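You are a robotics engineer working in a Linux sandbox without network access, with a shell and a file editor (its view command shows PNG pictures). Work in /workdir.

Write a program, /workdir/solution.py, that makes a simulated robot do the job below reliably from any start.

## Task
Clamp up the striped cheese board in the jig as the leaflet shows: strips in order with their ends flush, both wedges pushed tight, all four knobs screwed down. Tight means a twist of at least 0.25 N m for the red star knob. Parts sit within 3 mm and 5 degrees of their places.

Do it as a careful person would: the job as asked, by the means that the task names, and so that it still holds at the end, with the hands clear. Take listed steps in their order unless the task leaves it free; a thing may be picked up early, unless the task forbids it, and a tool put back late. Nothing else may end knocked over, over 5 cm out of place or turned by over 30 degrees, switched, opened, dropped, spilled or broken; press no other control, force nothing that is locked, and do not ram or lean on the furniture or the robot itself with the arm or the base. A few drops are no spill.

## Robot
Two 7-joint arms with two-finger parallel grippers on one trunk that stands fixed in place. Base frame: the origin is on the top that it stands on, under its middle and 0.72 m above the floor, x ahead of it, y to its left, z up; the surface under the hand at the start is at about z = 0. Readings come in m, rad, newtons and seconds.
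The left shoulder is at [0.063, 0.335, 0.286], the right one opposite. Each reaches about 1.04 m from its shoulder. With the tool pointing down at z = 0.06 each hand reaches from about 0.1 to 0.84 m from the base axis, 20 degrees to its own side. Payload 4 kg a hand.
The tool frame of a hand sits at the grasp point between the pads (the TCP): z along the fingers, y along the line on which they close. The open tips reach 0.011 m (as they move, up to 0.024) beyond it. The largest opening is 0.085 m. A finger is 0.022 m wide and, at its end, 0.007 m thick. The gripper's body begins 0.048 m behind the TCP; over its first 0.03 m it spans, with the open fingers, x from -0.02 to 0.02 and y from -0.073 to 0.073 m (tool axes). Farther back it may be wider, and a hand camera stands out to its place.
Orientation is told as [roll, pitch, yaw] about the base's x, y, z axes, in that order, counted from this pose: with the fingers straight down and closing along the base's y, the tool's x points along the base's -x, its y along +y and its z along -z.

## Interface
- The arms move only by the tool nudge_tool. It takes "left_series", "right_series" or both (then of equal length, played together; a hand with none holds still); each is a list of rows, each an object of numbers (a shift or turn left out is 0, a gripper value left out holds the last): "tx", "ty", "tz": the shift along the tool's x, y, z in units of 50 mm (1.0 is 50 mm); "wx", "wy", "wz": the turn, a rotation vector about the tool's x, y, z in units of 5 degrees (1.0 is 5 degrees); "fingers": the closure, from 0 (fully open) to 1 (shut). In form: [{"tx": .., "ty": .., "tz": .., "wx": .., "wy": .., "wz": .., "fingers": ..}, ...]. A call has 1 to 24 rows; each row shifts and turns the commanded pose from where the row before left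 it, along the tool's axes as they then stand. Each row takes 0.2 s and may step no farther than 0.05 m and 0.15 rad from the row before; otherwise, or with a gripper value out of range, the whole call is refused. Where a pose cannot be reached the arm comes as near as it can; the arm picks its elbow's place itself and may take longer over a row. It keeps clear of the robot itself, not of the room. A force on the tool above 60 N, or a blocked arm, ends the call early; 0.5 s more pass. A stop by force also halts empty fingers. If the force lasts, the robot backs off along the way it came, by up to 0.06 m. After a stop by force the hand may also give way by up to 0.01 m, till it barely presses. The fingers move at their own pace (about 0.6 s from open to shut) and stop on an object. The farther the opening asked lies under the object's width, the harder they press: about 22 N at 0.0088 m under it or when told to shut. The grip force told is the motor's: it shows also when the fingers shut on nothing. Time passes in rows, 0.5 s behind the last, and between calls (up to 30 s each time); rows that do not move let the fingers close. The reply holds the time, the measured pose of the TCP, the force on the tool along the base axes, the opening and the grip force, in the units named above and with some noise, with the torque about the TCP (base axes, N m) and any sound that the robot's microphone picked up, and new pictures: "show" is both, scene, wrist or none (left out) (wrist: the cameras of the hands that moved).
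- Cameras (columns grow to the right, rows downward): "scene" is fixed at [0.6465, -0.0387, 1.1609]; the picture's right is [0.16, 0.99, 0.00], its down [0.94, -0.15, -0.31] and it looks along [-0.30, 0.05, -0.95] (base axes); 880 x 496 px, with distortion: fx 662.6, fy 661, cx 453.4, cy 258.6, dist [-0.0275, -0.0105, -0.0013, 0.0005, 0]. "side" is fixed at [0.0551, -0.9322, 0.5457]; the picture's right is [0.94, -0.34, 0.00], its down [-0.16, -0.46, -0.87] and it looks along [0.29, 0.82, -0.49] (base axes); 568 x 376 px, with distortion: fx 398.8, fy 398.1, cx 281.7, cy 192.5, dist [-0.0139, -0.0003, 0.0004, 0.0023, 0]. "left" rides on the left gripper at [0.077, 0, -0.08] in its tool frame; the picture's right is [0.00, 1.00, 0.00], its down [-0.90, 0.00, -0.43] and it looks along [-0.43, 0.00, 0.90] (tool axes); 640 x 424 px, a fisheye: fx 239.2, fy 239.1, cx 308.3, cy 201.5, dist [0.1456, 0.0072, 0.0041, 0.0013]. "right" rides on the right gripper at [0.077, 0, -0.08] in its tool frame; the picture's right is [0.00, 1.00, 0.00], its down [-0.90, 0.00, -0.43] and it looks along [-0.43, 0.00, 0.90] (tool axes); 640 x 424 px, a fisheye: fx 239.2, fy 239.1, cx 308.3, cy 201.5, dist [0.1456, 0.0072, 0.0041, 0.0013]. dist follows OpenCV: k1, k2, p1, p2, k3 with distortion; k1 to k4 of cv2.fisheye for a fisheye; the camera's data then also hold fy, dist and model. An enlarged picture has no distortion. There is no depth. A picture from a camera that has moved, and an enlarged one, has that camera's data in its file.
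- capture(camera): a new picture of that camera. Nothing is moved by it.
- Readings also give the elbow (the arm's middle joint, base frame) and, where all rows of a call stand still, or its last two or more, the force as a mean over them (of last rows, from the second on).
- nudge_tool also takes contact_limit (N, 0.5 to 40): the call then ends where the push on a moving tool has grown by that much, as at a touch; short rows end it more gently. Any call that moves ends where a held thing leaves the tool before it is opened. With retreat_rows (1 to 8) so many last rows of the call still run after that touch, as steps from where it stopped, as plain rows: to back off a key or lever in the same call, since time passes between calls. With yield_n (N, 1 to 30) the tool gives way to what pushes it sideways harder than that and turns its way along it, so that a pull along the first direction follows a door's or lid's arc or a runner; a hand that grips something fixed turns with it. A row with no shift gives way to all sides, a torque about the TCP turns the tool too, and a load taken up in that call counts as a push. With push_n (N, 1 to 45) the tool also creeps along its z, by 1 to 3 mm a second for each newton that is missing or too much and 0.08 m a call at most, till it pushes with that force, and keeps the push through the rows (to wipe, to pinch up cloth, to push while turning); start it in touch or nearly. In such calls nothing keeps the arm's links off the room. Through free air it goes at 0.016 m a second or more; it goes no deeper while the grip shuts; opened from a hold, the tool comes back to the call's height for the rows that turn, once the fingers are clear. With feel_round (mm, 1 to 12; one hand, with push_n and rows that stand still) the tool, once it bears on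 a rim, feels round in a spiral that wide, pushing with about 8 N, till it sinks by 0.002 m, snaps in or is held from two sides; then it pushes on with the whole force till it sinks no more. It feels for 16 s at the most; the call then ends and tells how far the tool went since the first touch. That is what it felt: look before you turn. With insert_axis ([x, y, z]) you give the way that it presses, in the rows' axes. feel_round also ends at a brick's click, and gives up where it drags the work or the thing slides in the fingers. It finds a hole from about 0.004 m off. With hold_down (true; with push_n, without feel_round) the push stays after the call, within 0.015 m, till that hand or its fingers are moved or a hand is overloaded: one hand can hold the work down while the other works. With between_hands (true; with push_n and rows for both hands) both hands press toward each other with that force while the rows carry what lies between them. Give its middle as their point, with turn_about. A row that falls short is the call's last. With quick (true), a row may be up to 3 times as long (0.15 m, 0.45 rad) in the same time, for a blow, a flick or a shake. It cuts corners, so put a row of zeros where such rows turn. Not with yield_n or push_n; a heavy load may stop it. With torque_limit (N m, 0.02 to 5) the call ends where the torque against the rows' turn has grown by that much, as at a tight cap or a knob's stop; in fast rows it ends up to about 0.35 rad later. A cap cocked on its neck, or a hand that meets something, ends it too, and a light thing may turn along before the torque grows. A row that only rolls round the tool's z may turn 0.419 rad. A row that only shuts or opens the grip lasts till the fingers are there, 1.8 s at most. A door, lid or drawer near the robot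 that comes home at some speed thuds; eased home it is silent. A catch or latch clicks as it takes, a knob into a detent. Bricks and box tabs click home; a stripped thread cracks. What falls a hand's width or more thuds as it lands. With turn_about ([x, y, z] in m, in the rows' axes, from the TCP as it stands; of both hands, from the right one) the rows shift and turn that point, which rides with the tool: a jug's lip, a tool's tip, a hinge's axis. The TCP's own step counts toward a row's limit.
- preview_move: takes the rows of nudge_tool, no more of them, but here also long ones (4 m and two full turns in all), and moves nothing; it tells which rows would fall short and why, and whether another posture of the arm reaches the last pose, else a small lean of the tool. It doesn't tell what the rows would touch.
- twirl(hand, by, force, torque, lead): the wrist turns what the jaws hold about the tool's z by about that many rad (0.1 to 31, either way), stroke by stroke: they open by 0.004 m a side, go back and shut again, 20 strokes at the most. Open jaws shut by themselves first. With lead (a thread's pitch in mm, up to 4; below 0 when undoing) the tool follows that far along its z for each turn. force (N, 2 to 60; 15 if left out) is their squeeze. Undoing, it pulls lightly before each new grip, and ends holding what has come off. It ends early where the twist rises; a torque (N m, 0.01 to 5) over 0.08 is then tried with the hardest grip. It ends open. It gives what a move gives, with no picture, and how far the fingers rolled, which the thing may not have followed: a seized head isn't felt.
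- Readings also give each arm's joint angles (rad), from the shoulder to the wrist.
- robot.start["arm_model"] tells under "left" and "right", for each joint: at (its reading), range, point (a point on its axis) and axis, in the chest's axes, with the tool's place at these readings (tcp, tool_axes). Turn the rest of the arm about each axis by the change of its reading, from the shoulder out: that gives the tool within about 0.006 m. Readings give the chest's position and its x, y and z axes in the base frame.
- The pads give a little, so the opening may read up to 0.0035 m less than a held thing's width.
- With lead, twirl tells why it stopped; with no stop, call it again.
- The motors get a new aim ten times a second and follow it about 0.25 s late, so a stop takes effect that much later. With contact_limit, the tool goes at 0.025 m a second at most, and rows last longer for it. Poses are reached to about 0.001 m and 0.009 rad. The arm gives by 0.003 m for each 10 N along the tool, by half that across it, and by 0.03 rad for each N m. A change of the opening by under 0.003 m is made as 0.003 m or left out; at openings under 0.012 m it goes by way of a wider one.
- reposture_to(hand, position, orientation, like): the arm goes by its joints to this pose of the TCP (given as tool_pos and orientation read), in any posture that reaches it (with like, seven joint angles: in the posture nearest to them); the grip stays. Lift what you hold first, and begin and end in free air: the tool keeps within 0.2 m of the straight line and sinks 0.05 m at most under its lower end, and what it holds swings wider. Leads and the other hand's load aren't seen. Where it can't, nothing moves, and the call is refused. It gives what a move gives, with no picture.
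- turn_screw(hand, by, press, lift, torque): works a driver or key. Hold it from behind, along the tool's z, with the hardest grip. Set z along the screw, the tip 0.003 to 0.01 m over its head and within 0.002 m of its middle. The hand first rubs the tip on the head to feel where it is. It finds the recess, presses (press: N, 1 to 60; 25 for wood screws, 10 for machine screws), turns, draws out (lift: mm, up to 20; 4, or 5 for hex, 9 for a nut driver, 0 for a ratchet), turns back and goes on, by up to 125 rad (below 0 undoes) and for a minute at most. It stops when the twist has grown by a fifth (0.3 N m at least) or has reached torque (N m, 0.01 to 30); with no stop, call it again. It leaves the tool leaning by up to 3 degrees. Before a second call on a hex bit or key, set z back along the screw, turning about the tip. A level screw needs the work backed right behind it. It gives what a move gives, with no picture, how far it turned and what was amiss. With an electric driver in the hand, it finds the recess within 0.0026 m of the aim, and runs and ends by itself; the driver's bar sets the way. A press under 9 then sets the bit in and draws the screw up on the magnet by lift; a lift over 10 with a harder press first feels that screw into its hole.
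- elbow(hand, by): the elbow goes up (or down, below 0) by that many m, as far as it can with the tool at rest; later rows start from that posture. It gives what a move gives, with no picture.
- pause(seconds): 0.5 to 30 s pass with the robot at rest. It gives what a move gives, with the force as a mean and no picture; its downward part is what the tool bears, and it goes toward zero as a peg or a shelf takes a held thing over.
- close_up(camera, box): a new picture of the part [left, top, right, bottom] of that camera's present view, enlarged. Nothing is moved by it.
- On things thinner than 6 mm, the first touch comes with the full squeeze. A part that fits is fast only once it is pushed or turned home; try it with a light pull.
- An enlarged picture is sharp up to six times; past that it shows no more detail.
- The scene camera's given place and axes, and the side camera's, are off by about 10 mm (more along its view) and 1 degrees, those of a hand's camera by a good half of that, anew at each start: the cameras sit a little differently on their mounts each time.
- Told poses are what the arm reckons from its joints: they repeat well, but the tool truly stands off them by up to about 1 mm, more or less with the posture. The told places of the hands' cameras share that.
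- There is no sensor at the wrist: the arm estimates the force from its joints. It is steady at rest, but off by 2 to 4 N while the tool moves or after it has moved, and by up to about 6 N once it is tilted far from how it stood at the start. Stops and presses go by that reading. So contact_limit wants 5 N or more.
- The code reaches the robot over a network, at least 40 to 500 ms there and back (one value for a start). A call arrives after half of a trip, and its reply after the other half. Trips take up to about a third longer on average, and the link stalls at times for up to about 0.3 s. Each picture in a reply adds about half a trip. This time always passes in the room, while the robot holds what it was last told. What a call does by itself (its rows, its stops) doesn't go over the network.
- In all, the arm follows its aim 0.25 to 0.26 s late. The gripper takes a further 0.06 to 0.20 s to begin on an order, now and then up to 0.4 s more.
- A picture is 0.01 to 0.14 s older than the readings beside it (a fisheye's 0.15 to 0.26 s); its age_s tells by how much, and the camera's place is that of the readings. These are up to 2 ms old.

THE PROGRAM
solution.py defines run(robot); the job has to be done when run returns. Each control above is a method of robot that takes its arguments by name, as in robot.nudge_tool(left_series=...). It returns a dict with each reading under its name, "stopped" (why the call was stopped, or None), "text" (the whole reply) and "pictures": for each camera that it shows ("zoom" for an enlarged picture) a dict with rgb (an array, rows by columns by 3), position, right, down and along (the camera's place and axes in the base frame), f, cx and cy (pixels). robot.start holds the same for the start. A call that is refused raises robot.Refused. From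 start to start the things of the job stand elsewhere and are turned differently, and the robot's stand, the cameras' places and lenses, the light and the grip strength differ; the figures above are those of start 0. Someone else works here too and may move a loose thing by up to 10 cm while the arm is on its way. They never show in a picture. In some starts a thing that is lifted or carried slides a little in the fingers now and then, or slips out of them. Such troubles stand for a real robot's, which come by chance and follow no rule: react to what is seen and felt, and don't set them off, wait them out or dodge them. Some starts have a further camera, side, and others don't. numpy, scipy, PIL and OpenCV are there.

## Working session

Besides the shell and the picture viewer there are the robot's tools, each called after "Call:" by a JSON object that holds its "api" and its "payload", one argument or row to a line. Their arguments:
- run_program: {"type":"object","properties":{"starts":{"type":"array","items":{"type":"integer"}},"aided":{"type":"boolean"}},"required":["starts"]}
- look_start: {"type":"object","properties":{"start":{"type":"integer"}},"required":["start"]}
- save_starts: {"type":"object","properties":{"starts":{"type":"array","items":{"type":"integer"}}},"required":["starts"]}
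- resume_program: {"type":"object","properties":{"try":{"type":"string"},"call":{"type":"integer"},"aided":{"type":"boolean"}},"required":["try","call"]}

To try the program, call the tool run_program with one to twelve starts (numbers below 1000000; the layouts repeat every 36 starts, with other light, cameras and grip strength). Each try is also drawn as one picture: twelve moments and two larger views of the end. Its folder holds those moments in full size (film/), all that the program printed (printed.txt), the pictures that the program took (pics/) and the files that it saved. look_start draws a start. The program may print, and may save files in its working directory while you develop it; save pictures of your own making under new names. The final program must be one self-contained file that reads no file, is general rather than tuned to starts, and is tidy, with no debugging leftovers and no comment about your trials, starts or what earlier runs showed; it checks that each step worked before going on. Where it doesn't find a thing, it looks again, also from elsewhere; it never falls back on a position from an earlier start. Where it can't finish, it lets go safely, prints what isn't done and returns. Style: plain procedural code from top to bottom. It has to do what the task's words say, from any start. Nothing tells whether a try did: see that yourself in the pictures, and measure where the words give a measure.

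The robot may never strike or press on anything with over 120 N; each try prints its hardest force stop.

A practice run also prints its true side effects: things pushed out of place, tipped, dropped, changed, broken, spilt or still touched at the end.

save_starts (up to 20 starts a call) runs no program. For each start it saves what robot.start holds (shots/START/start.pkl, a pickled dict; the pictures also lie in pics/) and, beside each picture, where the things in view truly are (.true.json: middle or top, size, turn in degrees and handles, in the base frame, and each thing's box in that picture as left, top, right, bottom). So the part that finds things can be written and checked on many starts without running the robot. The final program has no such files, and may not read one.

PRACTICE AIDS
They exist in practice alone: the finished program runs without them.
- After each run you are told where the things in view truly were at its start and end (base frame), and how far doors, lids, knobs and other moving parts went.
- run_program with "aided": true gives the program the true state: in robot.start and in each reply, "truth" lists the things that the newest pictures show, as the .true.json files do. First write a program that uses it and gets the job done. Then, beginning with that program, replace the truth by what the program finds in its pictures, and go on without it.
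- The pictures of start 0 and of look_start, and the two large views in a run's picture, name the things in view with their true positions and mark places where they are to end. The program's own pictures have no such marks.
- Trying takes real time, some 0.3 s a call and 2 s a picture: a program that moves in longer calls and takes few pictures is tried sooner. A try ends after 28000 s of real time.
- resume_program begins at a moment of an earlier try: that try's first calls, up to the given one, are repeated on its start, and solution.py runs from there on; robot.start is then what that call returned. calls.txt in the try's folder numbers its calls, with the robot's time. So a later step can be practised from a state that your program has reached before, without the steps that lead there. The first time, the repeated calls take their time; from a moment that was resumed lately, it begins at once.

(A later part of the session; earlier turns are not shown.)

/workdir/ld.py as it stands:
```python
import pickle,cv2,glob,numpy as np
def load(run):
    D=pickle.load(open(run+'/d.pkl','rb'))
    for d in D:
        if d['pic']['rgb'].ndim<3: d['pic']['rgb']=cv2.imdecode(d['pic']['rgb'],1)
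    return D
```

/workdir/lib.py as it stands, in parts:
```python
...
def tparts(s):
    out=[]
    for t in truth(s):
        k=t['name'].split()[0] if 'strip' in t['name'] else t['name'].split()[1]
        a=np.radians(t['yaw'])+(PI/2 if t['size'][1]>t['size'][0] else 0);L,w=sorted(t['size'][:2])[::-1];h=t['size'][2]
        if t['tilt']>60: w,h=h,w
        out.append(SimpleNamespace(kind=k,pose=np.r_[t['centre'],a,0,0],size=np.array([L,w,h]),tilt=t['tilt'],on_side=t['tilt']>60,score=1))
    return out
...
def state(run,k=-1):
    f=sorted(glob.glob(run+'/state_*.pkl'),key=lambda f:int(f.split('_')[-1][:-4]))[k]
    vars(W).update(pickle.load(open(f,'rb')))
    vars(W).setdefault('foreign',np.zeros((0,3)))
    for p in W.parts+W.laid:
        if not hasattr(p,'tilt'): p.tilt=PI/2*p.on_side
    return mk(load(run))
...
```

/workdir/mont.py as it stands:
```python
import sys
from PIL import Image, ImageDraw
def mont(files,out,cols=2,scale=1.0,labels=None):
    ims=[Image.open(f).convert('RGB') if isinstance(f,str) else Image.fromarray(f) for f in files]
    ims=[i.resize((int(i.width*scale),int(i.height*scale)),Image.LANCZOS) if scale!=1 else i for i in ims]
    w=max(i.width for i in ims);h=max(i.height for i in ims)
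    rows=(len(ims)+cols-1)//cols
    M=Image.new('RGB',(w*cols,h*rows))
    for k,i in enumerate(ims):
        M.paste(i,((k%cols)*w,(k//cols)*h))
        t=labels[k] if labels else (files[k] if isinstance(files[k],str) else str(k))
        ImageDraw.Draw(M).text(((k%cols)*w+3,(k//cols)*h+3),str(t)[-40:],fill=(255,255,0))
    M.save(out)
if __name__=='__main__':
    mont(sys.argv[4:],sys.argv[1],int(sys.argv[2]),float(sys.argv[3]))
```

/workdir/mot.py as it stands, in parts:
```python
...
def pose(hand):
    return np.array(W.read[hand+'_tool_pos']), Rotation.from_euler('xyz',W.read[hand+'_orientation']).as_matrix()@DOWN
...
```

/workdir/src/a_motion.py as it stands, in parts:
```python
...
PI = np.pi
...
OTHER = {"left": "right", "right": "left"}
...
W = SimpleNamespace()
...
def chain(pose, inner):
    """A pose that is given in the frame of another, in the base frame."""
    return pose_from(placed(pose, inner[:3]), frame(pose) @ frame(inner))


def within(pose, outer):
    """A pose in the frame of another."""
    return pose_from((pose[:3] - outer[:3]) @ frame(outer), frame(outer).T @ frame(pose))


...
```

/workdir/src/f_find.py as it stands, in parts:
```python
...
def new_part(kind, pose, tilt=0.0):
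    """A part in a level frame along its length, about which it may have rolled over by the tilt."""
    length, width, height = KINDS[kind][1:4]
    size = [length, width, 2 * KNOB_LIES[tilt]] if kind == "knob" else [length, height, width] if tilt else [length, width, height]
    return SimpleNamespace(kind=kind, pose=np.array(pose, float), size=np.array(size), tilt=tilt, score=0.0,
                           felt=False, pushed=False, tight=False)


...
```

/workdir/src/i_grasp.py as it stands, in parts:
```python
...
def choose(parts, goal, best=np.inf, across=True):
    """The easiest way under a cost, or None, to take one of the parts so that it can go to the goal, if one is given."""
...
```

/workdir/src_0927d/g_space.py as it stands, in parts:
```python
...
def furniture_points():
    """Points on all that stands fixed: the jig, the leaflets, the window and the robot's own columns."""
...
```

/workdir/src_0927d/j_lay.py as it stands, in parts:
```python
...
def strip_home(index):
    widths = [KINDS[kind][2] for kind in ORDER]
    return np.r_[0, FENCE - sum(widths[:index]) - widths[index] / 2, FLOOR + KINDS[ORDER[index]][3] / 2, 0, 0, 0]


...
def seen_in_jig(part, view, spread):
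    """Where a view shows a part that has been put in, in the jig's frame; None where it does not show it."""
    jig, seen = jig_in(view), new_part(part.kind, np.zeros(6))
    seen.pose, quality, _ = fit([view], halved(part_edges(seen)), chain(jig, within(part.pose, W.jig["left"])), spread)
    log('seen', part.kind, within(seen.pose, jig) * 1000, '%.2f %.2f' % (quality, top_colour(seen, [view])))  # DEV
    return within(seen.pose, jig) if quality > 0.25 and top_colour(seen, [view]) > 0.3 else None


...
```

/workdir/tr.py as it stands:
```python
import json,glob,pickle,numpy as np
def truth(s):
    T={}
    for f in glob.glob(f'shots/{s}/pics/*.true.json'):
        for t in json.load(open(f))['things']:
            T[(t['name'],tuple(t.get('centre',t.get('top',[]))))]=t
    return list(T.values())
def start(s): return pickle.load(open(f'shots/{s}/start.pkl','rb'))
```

```bash
cd /workdir && cat t15.py; for f in t6 t7 t8 t9 t11 t12 t13 t16; do echo "-- $f"; head -c 500 $f.py; done; python - <<'EOF'
import pickle
K=pickle.load(open('/workdir/knobs.pkl','rb'));print(type(K),len(K));print(list(K.items())[:2] if isinstance(K,dict) else K[:2])
J=pickle.load(open('/workdir/J.pkl','rb'));print(type(J),len(J));print(list(J.items())[:2] if isinstance(J,dict) else J[:2])
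EOF
```

```text
from lib import *
import lib;lib.log=lambda *a:None
state('runs/033_start42')
p=[p for p in W.parts if p.kind=='wedge'][0];print(p.pose,W.leaflet,len(W.failed))
pts=obstacles()
for cost,hold,op in holds(p):
    if op-grip_width(p,hold)<0.01 or cost>4: continue
    pose=for_arm('right',chain(level(p),hold));b=hand_boxes(op)
    around=near(pts,pose,0.3)
    r=room_for('right',pose,op,pts)
    if abs(np.sin(hold[3]))<0.5 and op-grip_width(p,hold)>0.015 and cost<3.7: print('%.1f'%cost,hold[3:5],'strain %.1f %.1f'%(strain('right',pose),strain('right',raised(pose,HOVER))),'clear',np.round([1000*clearance(raised(pose,z),b,around) for z in (0,0.04,0.08)],1),r)
-- t6
from lib import *
for run in sys.argv[1:]:
    V=state('runs/'+run,0);print(run,{h:W.jig[h][[0,1,3]]*1000 for h in OTHER})
    for h in OTHER:
        rows=[]
        for v in V:
            if v.hand==h and np.linalg.norm(v.pose[:2]-W.jig[h][:2])<0.16 and v.pose[2]<0.2:
                p,q,_=fit([v],jig_edges(),W.jig[h],[0.003,0.003,0.002,0.004,0.0005,0.0005])
                rows.append('%s %-22s yaw %5.2f z %3.0f q3 %5.2f  d %s q %.2f'%(h[0],v.tag,wrap(v.pose[3]),v.pose[2]*1000,v.d['q'][2],((-- t7
from lib import *
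state('runs/017_start1');V=mk(load('runs/018_start1'));ims=[]
pegs=np.concatenate([edges(ring(0.007,12)+[e*PEG_X,PEG_Y],0.034) for e in(-1,1)])
for v,ds in((V[-4],(-24,33)),(V[-1],(-29,21))):
    J=W.jig['right'];im=draw(v,np.r_[jig_edges(),pegs],J);print(v.focal,camera(v))
    p,q,_=fit([v],pegs,J,[0.002,0.002,1e-4,1e-3,1e-4,1e-4]);print('pegs',(p-J)*1000,q)
    for d in ds:
        w=new_part('wedge',chain(J,wedge_place(np.sign(d),abs(d)/1000)))
        p,q,_=fit([v],halved(p-- t8
from lib import *
V=state('runs/020_start34');V=mk(load('runs/022_start34'))
ims=[]
for v in V:
    J=W.jig['left'];c=np.r_[STUD_X,STUD_Y]
    g=placed(J,grid(c-0.03,c+0.03,0.00015,0.083))
    ims.append(sample(v.rgb,project(v,g)));print(v.tag,v.pose)
mont(ims,'v/a.png',3,1.0)
-- t9
from lib import *
import lib;lib.log=lambda *a:None
ims=[]
for L,g in ((16,[0.283,0.446,0.016,2.985,0,0]),(17,[0.564,0.332,0.01,-1.518,0,0])):
    run=[r for r in RUNS if layout(r)==L][0]
    V=setup(run);V=[v for v in V if v.tag=='sv'];g=np.array(g)
    B=best_views(V,g,4)
    p=refine('maple',g,0.002,B);print(p.pose,p.score,top_colour(p,B))
    pl=grid(g[:2]-0.11,g[:2]+0.11,0.002,0.022);sh=fused_hues(V,pl)
    print(guesses('maple',pl,sh))
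    ims.append(cv2.resize(np.uint8(sh@PAL),(330,330),i-- t11
from lib import *
import lib;lib.log=lambda *a:None
state('runs/020_start34');V=[v for v in mk(load('runs/026_start34')) if 'view_from' in v.tag][:10]
take_stock(V);k=[p for p in W.parts if p.tilt];print(len(W.foreign),k[0].pose)
lib.log=print;t=time.time();choose(k,None);print(time.time()-t)
-- t12
from lib import *
state('runs/020_start34');V=mk(load('runs/'+sys.argv[1]));ims=[];lab=[]
c=np.array(eval(sys.argv[3]))
for v in V:
    if int(v.tag.split()[0]) in eval(sys.argv[2]):
        p=project(v,c[None])[0];r=v.focal*0.035/np.linalg.norm(v.place-c)
        ims.append(cv2.resize(cv2.getRectSubPix(v.rgb,(int(2*r),int(2*r)),tuple(map(float,p))),(200,200),interpolation=cv2.INTER_CUBIC));lab.append(v.tag[:4])
mont(ims,'v/a.png',7,1.0,labels=lab)
-- t13
from lib import *
import lib;lib.log=lambda *a:None
state('runs/020_start34')
def test(tag,V,c):
    t=time.time();L=knob_lies(np.r_[c,0,0,0],0.0,V);p=refine('knob',np.r_[c,0,0,0],0.0,V);b=max(L.values(),key=lambda p:p.score)
    print(tag,np.array([q.score for q in L.values()]),b.pose[[0,1,3]],'->',round(p.tilt,1),round(float(p.score),2),p.pose[3].round(2))
V={int(v.tag.split()[0]):v for v in mk(load('runs/027_start34'))}
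c=[0.429,0.153,0.013]
test('tilt multi',[V[k] for k in (551,553,555)],c)
-- t16
from lib import *
import lib,json;lib.log=lambda *a:None
V=[v for v in state('runs/033_start42') if 410<=int(v.tag.split()[0])<=520]
B=[v for v in V if v.place[0]>0.45 and v.place[1]<-0.3]
ims=[]
# vertical plane bearings: draw a top-down map at z=0 .. the mullion's vertical edges run radially from each camera's foot point
g=grid([0.5,-0.75],[1.0,-0.25],0.001,0.0)
for v in B[:3]:
    print(v.place,v.tag);ims.append(sample(v.rgb,project(v,g)))
j=json.load(open('runs/033_start42/pics/000_side.json<class 'dict'> 12
[(1, [array([ 0.48537585,  0.31623237,  0.0116846 ,  0.9042611 , -0.02380288,
        0.00358358]), array([ 4.60987929e-01,  2.23018437e-01,  1.09199494e-02,  9.27040653e-01,
        5.80523786e-05, -6.12868731e-03]), array([0.63008957, 0.38736527, 0.01150414, 0.49178581, 0.01685959,
       0.00171373]), array([ 0.54488488,  0.34886571,  0.01072028, -0.2757927 , -0.00128   ,
       -0.01303366])]), (4, [array([ 0.47610777,  0.33308081,  0.01290496,  0.37398044,  0.00776392,
       -0.00589422]), array([ 0.48949644,  0.22445077,  0.01218896,  0.83340069, -0.00554196,
        0.01100877]), array([ 0.50060484,  0.41668483,  0.01296213,  0.73353852,  0.01219452,
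       -0.01804415]), array([ 0.26346115,  0.49623885,  0.01130731,  0.38733423, -0.04024527,
       -0.00502501])])]
<class 'dict'> 36
[(0, (0.85, 0.35, 0.02, 0)), (1, (0.91, 0.35, 0.024, 0))]
```

```bash
cd /workdir && python t15.py; cat > t20.py <<'EOF'
"""plans for every true part of every layout"""
from lib import *
import lib;lib.log=lambda *a:None
J=pickle.load(open('J.pkl','rb'))
def one(L):
    state('runs/033_start42',0)
    rel=within(W.leaflet*[1,1,1,1,0,0],W.jig['left']);j=J[L];jig=np.r_[j[1],j[2],0,np.radians(j[3]),0,0]
    W.jig={h:jig for h in OTHER};W.leaflet=chain(jig,np.r_[0.196,0,0,0,0,0]);W.furniture=furniture_points();W.foreign=np.zeros((0,3));W.failed=[];W.laid=[]
    W.parts=[]
    for t in tparts(L):
        p=new_part(t.kind,t.pose,PI/2*t.on_side);W.parts.append(p)
    out=[]
    for p in list(W.parts):
        if p.pose[0]+abs(np.cos(p.pose[3]))*p.size[0]*0<0.6 and p.pose[0]>0.2 and abs(p.pose[1])<0.5: continue
        costs=[]
        def lg(*a):
            if a[0]=='plan': costs.append(a[7])
        lib.log=lg;globals()['log']=lg
        plan=choose([p],None)
        out.append('%s(%.2f,%.2f) %s'%(p.kind,p.pose[0],p.pose[1],costs[-1][5:] if plan else 'NONE'))
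    print(L,j[1:],out,flush=True)
from multiprocessing import Pool
Pool(2).map(one,range(36),1)
EOF
sed -i 's/costs.append(a\[7\])/costs.append([x for x in a if isinstance(x,str) and x.startswith("cost")][0])/' t20.py; time python t20.py | sort -n
```

```text
[ 0.701 -0.257  0.016  4.676  0.    -0.005] [ 0.534  0.025 -0.     0.002 -1.219  0.   ] 0
0.0 [ 0. -0.] strain 0.0 0.0 clear [-17.8  -5.8   1.2] inf
0.0 [ 3.142 -0.   ] strain 0.0 0.0 clear [1.2 1.2 1.2] inf
0.9 [0.   0.15] strain 0.0 0.0 clear [-13.7  -4.3   1.2] inf
0.9 [ 0.   -0.15] strain 0.0 0.0 clear [-21.4  -9.7  -0.2] inf
0.9 [3.142 0.15 ] strain 0.0 0.0 clear [-14.2  -8.5   0. ] inf
0.9 [ 3.142 -0.15 ] strain 0.0 0.0 clear [1.2 1.2 1.2] inf
1.5 [ 0. -0.] strain 0.0 0.0 clear [-17.8  -5.6   1.2] inf
1.5 [ 3.142 -0.   ] strain 0.0 0.0 clear [1.2 1.2 1.2] inf
1.8 [0.  0.3] strain 0.0 0.0 clear [-9.7 -0.7  2.3] inf
1.8 [ 0.  -0.3] strain 0.0 0.0 clear [-24.5 -15.5  -7.8] inf
1.8 [3.142 0.3  ] strain 0.0 0.0 clear [-21.1 -15.5  -7.8] inf
1.8 [ 3.142 -0.3  ] strain 0.0 0.0 clear [2.3 2.3 2.3] inf
2.4 [0.   0.15] strain 0.0 0.0 clear [-13.7  -1.5   1.2] inf
2.4 [ 0.   -0.15] strain 0.0 0.0 clear [-20.5  -9.7   0. ] inf
2.4 [3.142 0.15 ] strain 0.0 0.0 clear [-13.7  -8.5   0. ] inf
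2.4 [ 3.142 -0.15 ] strain 0.0 0.0 clear [1.2 1.2 1.2] inf
2.7 [0.   0.45] strain 0.0 0.0 clear [1.5 2.3 2.3] inf
2.7 [ 0.   -0.45] strain 0.0 0.0 clear [-31.7 -23.2 -11.4] inf
2.7 [3.142 0.45 ] strain 0.0 0.0 clear [-31.7 -23.2 -11.4] inf
2.7 [ 3.142 -0.45 ] strain 0.0 0.0 clear [2.3 2.3 2.3] inf
3.3 [0.  0.3] strain 0.0 0.0 clear [-9.7  2.2  2.3] inf
3.3 [ 0.  -0.3] strain 0.0 0.0 clear [-22.1 -15.3  -7.4] inf
3.3 [3.142 0.3  ] strain 0.0 0.0 clear [-20.7 -15.3  -7.4] inf
3.3 [ 3.142 -0.3  ] strain 0.0 0.0 clear [2.3 2.3 2.3] inf
3.6 [0.  0.6] strain 0.0 0.0 clear [2.3 3.5 3.5] inf
3.6 [3.142 0.6  ] strain 0.0 0.2 clear [-34.2 -23.6 -15. ] inf
0 (0.35, 0.02, 0) ['maple(0.15,0.20) 0.54']
1 (0.35, 0.024, 0) ['maple(0.17,-0.43) 4.14', 'padauk(0.62,-0.34) 0.56']
2 (0.35, 0.032, 0) ['wedge(0.62,-0.34) 0.56', 'wedge(0.60,-0.24) 2.35']
3 (0.346, 0.02, 0) ['wedge(0.67,-0.26) 1.51']
4 (0.35, 0.012, 0) ['maple(0.13,0.12) 0.46', 'caul(0.60,-0.37) 1.04']
5 (0.342, 0.024, 0) ['walnut(0.62,0.34) 0.56']
6 (0.35, 0.02, 0) ['walnut(0.20,-0.53) 1.21', 'wedge(0.20,-0.25) 1.50', 'wedge(0.70,-0.26) 1.54']
7 (0.346, 0.02, 0) ['bar(0.16,-0.42) 3.89']
8 (0.35, 0.028, 0) ['walnut(0.62,0.40) 0.56']
9 (0.346, 0.012, 0) ['wedge(0.62,-0.29) 0.56']
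10 (0.35, 0.064, 0) ['maple(0.15,-0.09) 0.44', 'walnut(0.22,0.54) 0.71']
11 (0.35, 0.024, 0) []
12 (0.354, 0.42, 0) ['walnut(0.23,0.72) 0.42', 'maple(0.16,0.04) 0.31', 'padauk(0.48,0.70) 0.56', 'maple(0.65,0.05) 0.65', 'walnut(0.32,0.86) 0.58', 'walnut(0.22,0.61) 0.51', 'maple(0.32,0.80) 0.53', 'maple(0.32,0.66) 0.78', 'bar(0.19,-0.08) 0.44', 'wedge(0.68,0.15) NONE']
13 (0.346, 0.068, 0) ['padauk(0.32,0.51) 0.51']
14 (0.346, 0.06, 0) ['padauk(0.33,0.54) 0.34', 'wedge(0.64,-0.23) 1.48']
15 (0.346, 0.016, 0) ['maple(0.14,-0.11) 0.45', 'bar(0.19,-0.42) 2.52', 'wedge(0.65,-0.23) 3.29']
16 (0.346, 0.072, 0) ['walnut(0.34,0.54) 3.35', 'wedge(0.61,-0.23) 0.56']
17 (0.354, 0.02, 0) ['maple(0.14,-0.10) 0.45', 'maple(0.17,-0.40) 3.21']
18 (0.346, 0.036, 0) ['walnut(0.17,0.01) 0.34']
19 (0.35, 0.076, 0) ['walnut(0.66,-0.21) 1.27']
20 (0.334, 0.008, 0) ['wedge(0.61,-0.29) 0.55']
21 (0.35, 0.08, 0) ['padauk(0.33,0.53) 0.62']
22 (0.342, 0.012, 0) ['walnut(0.25,-0.52) 0.53', 'wedge(0.63,-0.26) 2.37']
23 (0.35, 0.016, 0) ['caul(0.61,-0.37) 1.04']
24 (0.35, 0.032, 0) []
25 (0.362, 0.032, 0) ['walnut(0.34,-0.51) 0.33']
26 (0.35, 0.02, 0) ['maple(0.63,0.37) 0.57', 'walnut(0.62,-0.35) 0.56']
27 (0.35, 0.024, 0) ['wedge(0.62,-0.26) 1.46']
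28 (0.346, 0.02, 0) ['maple(0.34,-0.51) 0.33', 'wedge(0.65,-0.30) 0.59']
29 (0.35, 0.52, 0) ['walnut(0.33,0.86) 0.88', 'padauk(0.34,0.82) 0.85', 'maple(0.15,0.16) 0.50', 'walnut(0.32,0.96) 0.67', 'walnut(0.32,0.70) 0.82', 'maple(0.25,0.91) 1.28', 'maple(0.32,0.76) 0.50', 'caul(0.48,0.52) 1.25', 'wedge(0.63,0.24) 1.48']
30 (0.346, 0.024, 0) ['maple(0.17,-0.10) 0.45', 'wedge(0.28,-0.53) 0.29']
31 (0.346, 0.076, 0) ['walnut(0.34,0.52) 0.33', 'padauk(0.67,-0.23) 0.61', 'wedge(0.20,-0.38) 2.84']
32 (0.342, 0.016, 0) ['wedge(0.60,-0.26) 2.35']
33 (0.358, 0.068, 0) ['walnut(0.52,0.53) 0.50', 'maple(0.14,-0.06) 0.40', 'maple(0.17,0.41) 3.34', 'wedge(0.65,-0.23) 0.59']
34 (0.35, 0.528, 0) ['walnut(0.15,0.96) 0.63', 'padauk(0.32,0.81) 0.54', 'walnut(0.34,0.95) 0.68', 'walnut(0.33,0.71) 1.67', 'maple(0.34,0.89) 0.62', 'padauk(0.16,0.07) 0.28', 'maple(0.39,0.75) 1.57', 'wedge(0.65,0.24) 1.49']
35 (0.338, 0.024, 0) ['maple(0.34,-0.51) 0.33', 'walnut(0.65,-0.29) 0.58', 'wedge(0.20,-0.26) 1.51']
real	0m41.039s
user	0m56.510s
sys	0m21.851s
```

```bash
cd /workdir && grep -n "drive\|seen wedge\|seen bar\|CHECKPOINT 1[234]" runs/033_start40/log.txt | cut -c1-140; cat > t21.py <<'EOF'
from lib import *
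import lib;lib.log=lambda *a:None
ims=[]
for run in sys.argv[1:]:
    V=[v for v in state('runs/'+run) if 'view_over' in v.tag]
    for v in V[-1:]:
        out=[]
        for i in range(12):
            p=W.laid[i];s=seen_in_jig(p,v,[0.003,0.001,0.0004,0.004,0.002,0.002])
            out.append('--' if s is None else '%.1f/%.1f'%(s[0]*1000,(s[1]-strip_home(i)[1])*1000))
        print(run,v.tag,out);ims.append(v.rgb)
mont(ims,'v/a.png',4,0.6)
EOF
python t21.py 033_start{36,37,38,39,40,43,46,47}; ls runs/033_start40
```

```text
212:471 745s seen bar [ -0.1 -70.9  25.   -0.4  -0.1   0.3] 0.55 1.00
213:471 745s == CHECKPOINT 12 real 1157 [-0.05 -0.74]
221:486 773s drive 0.3 [-2.4, -4.8, -1.2]
222:489 776s == CHECKPOINT 13 real 1196 [-0.05 -1.17]
230:504 799s drive -0.4 [-0.1, -4.4, -0.1]
231:505 800s drive -0.2 [-0.6, -4.7, 0.1]
233:511 808s seen wedge [-25.3 -88.2  34.4  88.6   0.6  -0.3] 0.73 1.00
235:511 808s seen wedge [  25.9  -88.2   34.7 3055.3    1.3    0.6] 0.67 1.00
237:511 808s seen bar [ -2.7 -70.7  26.4   3.    0.2   0.2] 0.44 0.92
240:519 820s seen wedge [-25.3 -88.1  34.4  88.7   0.6  -0.4] 0.70 1.00
242:519 820s seen wedge [  25.9  -88.2   34.8 3055.4    1.7    0.6] 0.68 1.00
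244:519 820s seen bar [ -8.9 -70.7  26.9   2.8   0.2   0.1] 0.67 1.00
248:527 832s seen bar [  0.9 -70.9  26.7   3.7  -0.1  -0.1] 0.59 1.00
250:530 836s seen wedge [-25.3 -88.2  34.4  88.9   0.6  -0.5] 0.72 1.00
252:530 836s seen wedge [  25.9  -88.2   34.8 3056.7    1.5    0.6] 0.68 1.00
254:530 836s seen bar [  0.5 -70.8  25.4   2.5  -0.    0.1] 0.69 1.00
255:530 836s == CHECKPOINT 14 real 1278 [-0.04 -0.59]
033_start36 446 view_over ['--', '--', '--', '--', '--', '--', '--', '-0.6/0.0', '-0.5/0.1', '-0.1/0.1', '-0.1/0.1', '-0.2/0.1']
033_start37 487 view_over ['--', '--', '--', '--', '--', '--', '--', '-1.7/-0.2', '-2.2/0.1', '-2.8/0.1', '-2.5/0.0', '-0.7/-0.1']
033_start38 464 view_over ['--', '--', '--', '--', '--', '--', '--', '-0.3/0.3', '-0.7/0.3', '-0.4/0.3', '-0.1/0.3', '-0.9/0.2']
033_start39 439 view_over ['-0.0/0.5', '0.0/-0.4', '-0.0/0.7', '-0.0/0.6', '0.0/-0.3', '0.0/-0.2', '0.0/-0.2', '-0.2/-0.3', '-0.6/0.1', '-0.1/-0.1', '-0.0/-0.2', '0.2/0.0']
033_start40 530 view_over ['--', '--', '--', '--', '--', '--', '--', '-1.4/-0.1', '-2.0/0.1', '-2.6/0.0', '-2.5/-0.1', '0.4/-0.0']
033_start43 594 view_over ['-0.0/0.6', '0.0/-0.6', '0.0/-0.3', '-0.0/0.2', '0.0/-0.5', '0.0/-0.6', '0.0/-0.3', '-0.4/-0.7', '-0.2/0.0', '-0.3/-0.4', '-0.2/-0.3', '-0.4/0.0']
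033_start46 427 view_over ['--', '--', '--', '--', '--', '--', '--', '--', '-1.0/0.2', '-1.2/0.2', '-1.6/0.2', '-0.6/-0.1']
033_start47 438 view_over ['--', '--', '--', '--', '--', '--', '--', '--', '-0.7/0.2', '-0.7/0.2', '-0.4/0.1', '-0.4/0.0']
calls.txt
d.pkl
film
film.png
log.txt
pics
printed.txt
solution.py
state_113.pkl
state_140.pkl
state_169.pkl
state_194.pkl
state_221.pkl
state_254.pkl
state_257.pkl
state_282.pkl
state_309.pkl
state_314.pkl
state_339.pkl
state_371.pkl
state_381.pkl
state_419.pkl
state_471.pkl
state_489.pkl
state_530.pkl
state_546.pkl
state_578.pkl
state_611.pkl
state_63.pkl
state_643.pkl
state_676.pkl
state_785.pkl
state_88.pkl
```

View /workdir/v/a.png

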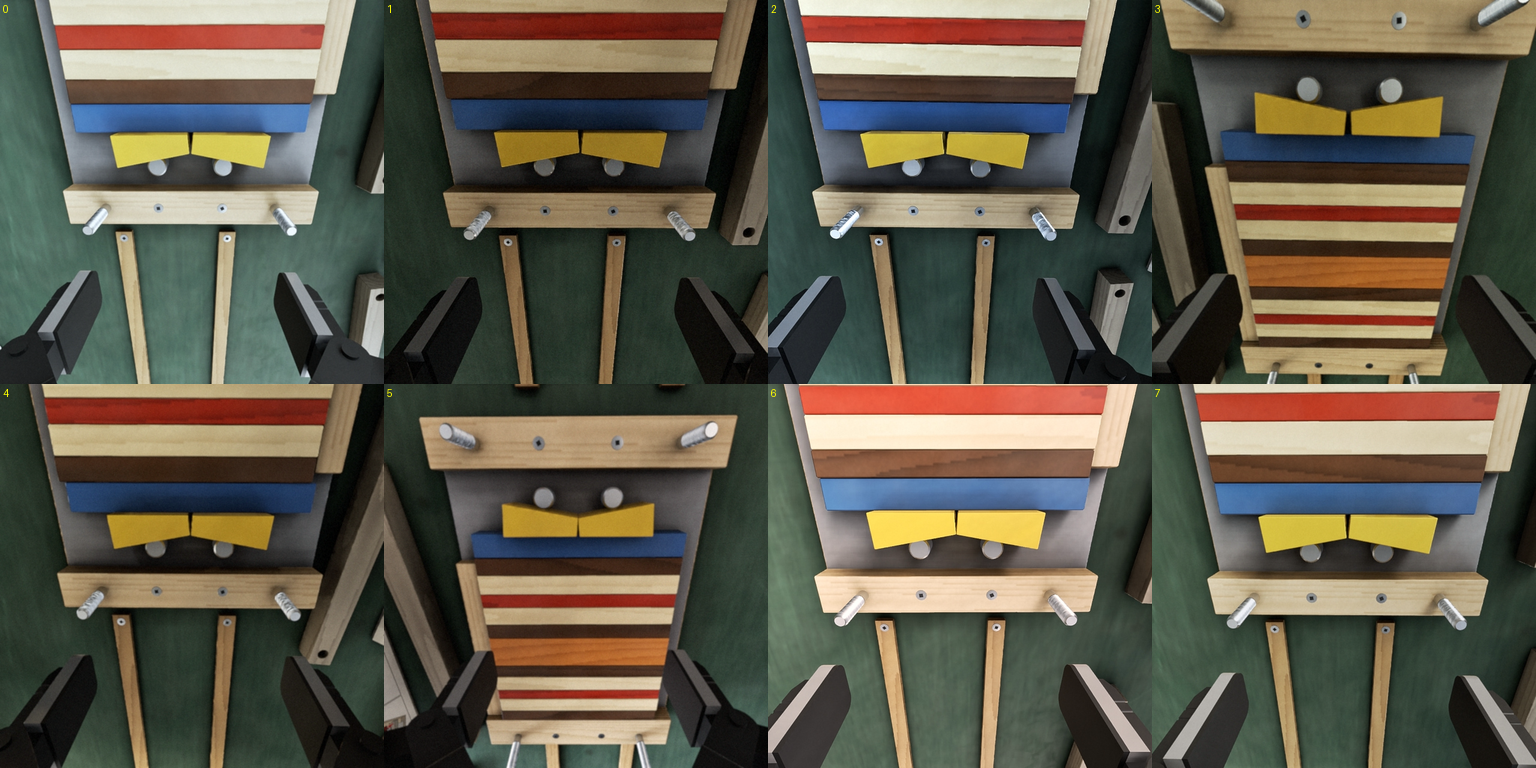

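```bash
cd /workdir && for s in 36 38; do echo == $s; grep "twirl\|onto\|felt\|pushed .* of 44\|CHECKPOINT 1[6-9]\|CHECKPOINT 20" runs/033_start$s/log.txt | tail -n +3 | cut -c1-420 | head -$((s==36?14:26)); done
```

```text
== 36
480 742s == CHECKPOINT 16 real 1182 [-0.8 -0. ]
492 760s onto [ 0.1 -0.2  8.2 -4.9  0.   2. ] [2.7, 1.1, 2.6]
493 781s twirl ['chest axes: [[1.0, 0.0, 0.0], [0.0, 1.0, 0.0], [0.0, 0.0, 1.0]]', 'fingers rolled: 4.992', 'strokes: 3'] [ 65.4 135.6  98.1] 0.0536
495 844s twirl ['chest axes: [[1.0, 0.0, 0.0], [0.0, 1.0, 0.0], [0.0, 0.0, 1.0]]', 'fingers rolled: 14.312', 'strokes: 6'] [ 65.2 135.9  90.1] 0.0536
497 904s twirl ['chest axes: [[1.0, 0.0, 0.0], [0.0, 1.0, 0.0], [0.0, 0.0, 1.0]]', 'fingers rolled: 12.566', 'strokes: 5'] [ 65.2 135.4  90.5] 0.0536
499 946s twirl ['fingers rolled: 5.725', 'strokes: 4', 'stopped: the twist at the wrist rose to the torque asked for'] [ 63.9 134.8  90.5] 0.0533
501 958s twirl ['fingers rolled: 0.017', 'strokes: 2', 'stopped: the twist at the wrist rose to the torque asked for'] [ 65.1 134.6  92.4] 0.0514
511 980s pushed 43.5 of 44.0 [-0.5, 1.3, 2.3] True
513 982s == CHECKPOINT 17 real 1480 [-0.48  0.  ]
525 1001s onto [ 0.  -1.2  8.4  0.7  5.   0. ] [1.1, 1.2, 0.4]
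526 1022s twirl ['chest axes: [[1.0, 0.0, 0.0], [0.0, 1.0, 0.0], [0.0, 0.0, 1.0]]', 'fingers rolled: 4.992', 'strokes: 3'] [ -66.5 -136.7   97.5] 0.0536
528 1085s twirl ['chest axes: [[1.0, 0.0, 0.0], [0.0, 1.0, 0.0], [0.0, 0.0, 1.0]]', 'fingers rolled: 14.137', 'strokes: 6'] [ -66.8 -136.8   89.8] 0.0536
530 1145s twirl ['chest axes: [[1.0, 0.0, 0.0], [0.0, 1.0, 0.0], [0.0, 0.0, 1.0]]', 'fingers rolled: 12.566', 'strokes: 5'] [ -66.6 -137.1   89.9] 0.0536
532 1196s twirl ['fingers rolled: 6.493', 'strokes: 5', 'stopped: the twist at the wrist rose to the torque asked for'] [ -65.9 -137.2   90.3] 0.0533
== 38
498 765s == CHECKPOINT 16 real 1220 [-0.71  0.05]
501 770s == CHECKPOINT 16 real 1227 [-0.45  0.05]
504 776s == CHECKPOINT 16 real 1234 [0.02 0.05]
507 781s == CHECKPOINT 16 real 1240 [-0.42  0.05]
510 786s == CHECKPOINT 16 real 1246 [0.04 0.05]
522 804s onto [ 0.2 -0.8  8.1 -1.9  2.   0. ] [-0.6, -0.4, 0.9]
523 825s twirl ['chest axes: [[1.0, 0.0, 0.0], [0.0, 1.0, 0.0], [0.0, 0.0, 1.0]]', 'fingers rolled: 4.992', 'strokes: 3'] [ 66.1 135.4  96.9] 0.054
525 888s twirl ['chest axes: [[1.0, 0.0, 0.0], [0.0, 1.0, 0.0], [0.0, 0.0, 1.0]]', 'fingers rolled: 14.312', 'strokes: 6'] [ 65.8 134.7  88.5] 0.0536
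527 948s twirl ['chest axes: [[1.0, 0.0, 0.0], [0.0, 1.0, 0.0], [0.0, 0.0, 1.0]]', 'fingers rolled: 12.566', 'strokes: 5'] [ 65.8 134.9  88.9] 0.054
529 990s twirl ['fingers rolled: 5.812', 'strokes: 4', 'stopped: the twist at the wrist rose to the torque asked for'] [ 66.1 135.8  90.1] 0.0536
531 1060s twirl ['chest axes: [[1.0, 0.0, 0.0], [0.0, 1.0, 0.0], [0.0, 0.0, 1.0]]', 'fingers rolled: 7.61', 'strokes: 7'] [ 66.6 135.9  96.4] 0.052
533 1129s twirl ['chest axes: [[1.0, 0.0, 0.0], [0.0, 1.0, 0.0], [0.0, 0.0, 1.0]]', 'fingers rolled: 11.519', 'strokes: 7'] [ 66.  136.6  96.1] 0.0528
535 1175s STOP twirl the grip shut on nothing []
535 1175s twirl ['fingers rolled: 3.142', 'strokes: 2', 'stopped: the grip shut on nothing'] [ 95.4 116.9  92.7] 0.0
544 1194s pushed 43.5 of 44.0 [-0.3, 0.7, 1.9] True
546 1197s == CHECKPOINT 17 real 1880 [-0.47  0.05]
558 1216s onto [ 0.1 -1.2  8.2  1.9  2.   2. ] [-0.2, -0.4, 0.2]
559 1236s twirl ['chest axes: [[1.0, 0.0, 0.0], [0.0, 1.0, 0.0], [0.0, 0.0, 1.0]]', 'fingers rolled: 4.992', 'strokes: 3'] [ -66.8 -136.9   97.4] 0.054
561 1300s twirl ['chest axes: [[1.0, 0.0, 0.0], [0.0, 1.0, 0.0], [0.0, 0.0, 1.0]]', 'fingers rolled: 14.835', 'strokes: 6'] [ -66.8 -136.6   88.7] 0.0536
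563 1361s twirl ['chest axes: [[1.0, 0.0, 0.0], [0.0, 1.0, 0.0], [0.0, 0.0, 1.0]]', 'fingers rolled: 12.566', 'strokes: 5'] [ -66.6 -137.1   90.1] 0.054
565 1422s twirl ['chest axes: [[1.0, 0.0, 0.0], [0.0, 1.0, 0.0], [0.0, 0.0, 1.0]]', 'fingers rolled: 7.33', 'strokes: 6'] [ -66.8 -136.4   90.7] 0.0536
567 1488s twirl ['fingers rolled: 3.491', 'strokes: 6', 'stopped: the twist at the wrist rose to the torque asked for'] [ -67.5 -137.6   96.7] 0.0776
569 1515s STOP twirl the grip shut on nothing []
569 1515s twirl ['fingers rolled: 1.693', 'strokes: 2', 'stopped: the grip shut on nothing'] [ -38.1 -129.8   96.8] 0.0
579 1536s pushed 43.5 of 44.0 [0.1, 0.5, 1.6] True
581 1538s == CHECKPOINT 18 real 2468 [-0.65  0.06]
```

```bash
cd /workdir && grep -h "twirl" runs/033_start*/log.txt | grep -o "stopped: [^']*\|'[a-z ]*slip[^']*'" | sed 's/[0-9.]\+/N/g' | sort | uniq -c; grep -h "slip" runs/033_start*/log.txt | cut -c1-330 | head -12; grep -h " grip knob" runs/033_start*/log.txt | awk '{print $8}' | sort -n | uniq -c | tr '\n' ' '; grep -n "twirl" runs/033_start38/calls.txt | head -20; for s in 36 37 38 39 40 43 46 47; do grep " grip walnut" runs/033_start$s/log.txt | head -1 | cut -c1-50; done
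```

```text
      4 stopped: it turns too hard, or the strokes slip, at about N N m
     18 stopped: the grip shut on nothing
    133 stopped: the twist at the wrist rose to the torque asked for
667 2189s STOP twirl it turns too hard, or the strokes slip, at about 0.41 N m []
667 2189s twirl ['fingers rolled: 8.762', 'strokes: 6', 'stopped: it turns too hard, or the strokes slip, at about 0.41 N m'] [ 65.9 134.4  95.4] 0.054
669 2219s STOP twirl it turns too hard, or the strokes slip, at about 0.48 N m []
669 2219s twirl ['fingers rolled: 1.868', 'strokes: 4', 'stopped: it turns too hard, or the strokes slip, at about 0.48 N m'] [ 65.2 136.3  93.8] 0.054
745 2547s STOP twirl it turns too hard, or the strokes slip, at about 0.42 N m []
745 2547s twirl ['fingers rolled: 1.309', 'strokes: 3', 'stopped: it turns too hard, or the strokes slip, at about 0.42 N m'] [ 64.8 133.8  92.5] 0.0528
883 3517s STOP twirl it turns too hard, or the strokes slip, at about 0.45 N m []
883 3517s twirl ['fingers rolled: 7.976', 'strokes: 6', 'stopped: it turns too hard, or the strokes slip, at about 0.45 N m'] [-66.4 134.5  96.7] 0.0528
      1 19.5       1 19.6       3 19.7       1 24.5       1 24.8       2 24.9       1 25.5       1 28.4       1 28.6       1 28.9       1 29.0       2 29.9       1 30.0       1 30.1       1 30.8       1 30.9       1 31.1       1 31.2       1 31.5       1 31.6       1 32.2       1 32.3       1 34.2       1 34.5       1 34.6       1 34.8       1 36.3       1 36.6       1 36.7       1 37.4 523:523 825.3 s twirl
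525:525 888.1 s twirl
527:527 948.3 s twirl
529:529 990.3 s twirl
531:531 1059.7 s twirl
533:533 1128.8 s twirl
535:535 1174.6 s twirl
559:559 1236.5 s twirl
561:561 1299.9 s twirl
563:563 1360.6 s twirl
565:565 1421.6 s twirl
567:567 1488.2 s twirl
569:569 1514.7 s twirl
594:594 1576.4 s twirl
596:596 1639.2 s twirl
598:598 1699.4 s twirl
600:600 1741.4 s twirl
602:602 1777.9 s twirl
640:640 1869.2 s twirl
642:642 1932.6 s twirl
69 132s grip walnut 14.1 for 14.0 36.6 [-0.279 -0.
69 145s grip walnut 13.9 for 14.0 30.9 [-0.286 -0.
69 126s grip walnut 14.0 for 14.0 20.1 [ 0.33   0.
69 136s grip walnut 14.0 for 14.0 29.8 [ 0.148 -0.
69 133s grip walnut 13.9 for 14.0 31.3 [-0.143 -0.
69 143s grip walnut 14.1 for 14.0 28.9 [ 0.007  0.
69 139s grip walnut 13.9 for 14.0 35.0 [-0.32   0.
69 145s grip walnut 14.0 for 14.0 25.4 [-0.283  0.
```

```bash
cd /workdir && awk '$1>=496 && $1<=522' runs/033_start38/log.txt | cut -c1-200; for s in 36 37 38 39 40 43 46 47; do grep -c CHECKPOINT runs/033_start$s/log.txt; done | tr '\n' ' '
```

```text
498 765s jig in view [-0.682  0.434 -0.339  1.441  0.027  0.035] 0.43
498 765s seen caul [ -65.1    0.7   50.4 1568.    10.     0.1] 0.64 0.94
498 765s == CHECKPOINT 16 real 1220 [-0.71  0.05]
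498 765s plan left knob [0.677 0.419 0.011 2.185 0.    0.027] hold [ 0.    0.    0.02  0.   -0.    0.  ] 0.0525 cost 0.64 True
501 770s lies [0.678 0.417 0.011] [0.684 0.418 0.433 0.526] edges 0.59 14.4
501 770s look knob [  2.2  -3.3   3.4  -4.3  71.2 -52.8] 0 0.59
501 770s settled [ -1.3   1.8  -3.4 -14.8 -71.2  -0. ] [ 678.3  417.4   11.  2166.1    0.   -26.1]
501 770s == CHECKPOINT 16 real 1227 [-0.45  0.05]
501 770s plan left knob [ 0.678  0.417  0.011  2.166  0.    -0.026] hold [ 0.     0.     0.02   1.885 -0.     0.   ] 0.0525 cost 0.69 True
504 776s lies [0.678 0.418 0.011] [0.726 0.461 0.452 0.489] edges 0.63 14.8
504 776s look knob [  1.3   2.4   3.8  23.1   6.6 -46.3] 0 0.63
504 776s settled [-1.111 -1.37  -3.818 -3.185 -6.577 -0.   ] [ 678.5  418.4   11.  2186.     0.   -72.3]
504 776s == CHECKPOINT 16 real 1234 [0.02 0.05]
504 776s plan left knob [ 0.678  0.418  0.011  2.186  0.    -0.072] hold [ 0.    0.    0.02  0.   -0.    0.  ] 0.0525 cost 0.64 True
507 781s lies [0.678 0.417 0.011] [0.653 0.423 0.438 0.5  ] edges 0.61 14.8
507 781s look knob [  1.1  -2.4   3.8 -10.2  71.   43.5] 0 0.61
507 781s settled [ -1.5   2.   -3.8  -9.1 -71.   -0. ] [ 678.   418.    11.  2166.7    0.   -28.8]
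507 781s == CHECKPOINT 16 real 1240 [-0.42  0.05]
507 781s plan left knob [ 0.678  0.418  0.011  2.167  0.    -0.029] hold [ 0.     0.     0.02   1.885 -0.     0.   ] 0.0525 cost 0.69 True
510 786s lies [0.678 0.418 0.011] [0.728 0.472 0.475 0.501] edges 0.61 15.7
510 786s look knob [  1.8   2.2   4.7  22.6 -14.4 -22.9] 0 0.61
510 786s settled [-1.4 -1.9 -4.7 -5.3 14.4 -0. ] [ 678.4  418.3   11.  2184.    -0.   -51.7]
510 786s == CHECKPOINT 16 real 1246 [0.04 0.05]
510 786s plan left knob [ 0.678  0.418  0.011  2.184 -0.    -0.052] hold [ 0.    0.    0.02  0.   -0.    0.  ] 0.0525 cost 0.64 True
513 792s lies [0.678 0.418 0.011] [0.673 0.416 0.445 0.49 ] edges 0.60 15.3
513 792s look knob [ 1.4 -2.2  4.3 -1.9 69.2 26.8] 0 0.60
513 792s settled [ -1.6   2.3  -4.3  -7.2 -69.2  -0. ] [ 678.2  418.3   11.  2174.8    0.   -24.9]
516 796s grip knob 36.4 for 36.5 19.7 [-0.371 -0.412 -0.288  2.202 -0.    -4.   ]
520 802s in hand knob [-1.8 -0.5  1.7 19.9 39.4 -2.3] 0.57 [-3.  -0.5  2.9 27.3 61.7 -2.8] 0.62
520 802s jig in view [ 0.288 -0.047 -0.286 -0.017 -0.017 -0.022] 0.47
522 804s onto [ 0.2 -0.8  8.1 -1.9  2.   0. ] [-0.6, -0.4, 0.9]
22 24 36 24 25 32 24 24 
```

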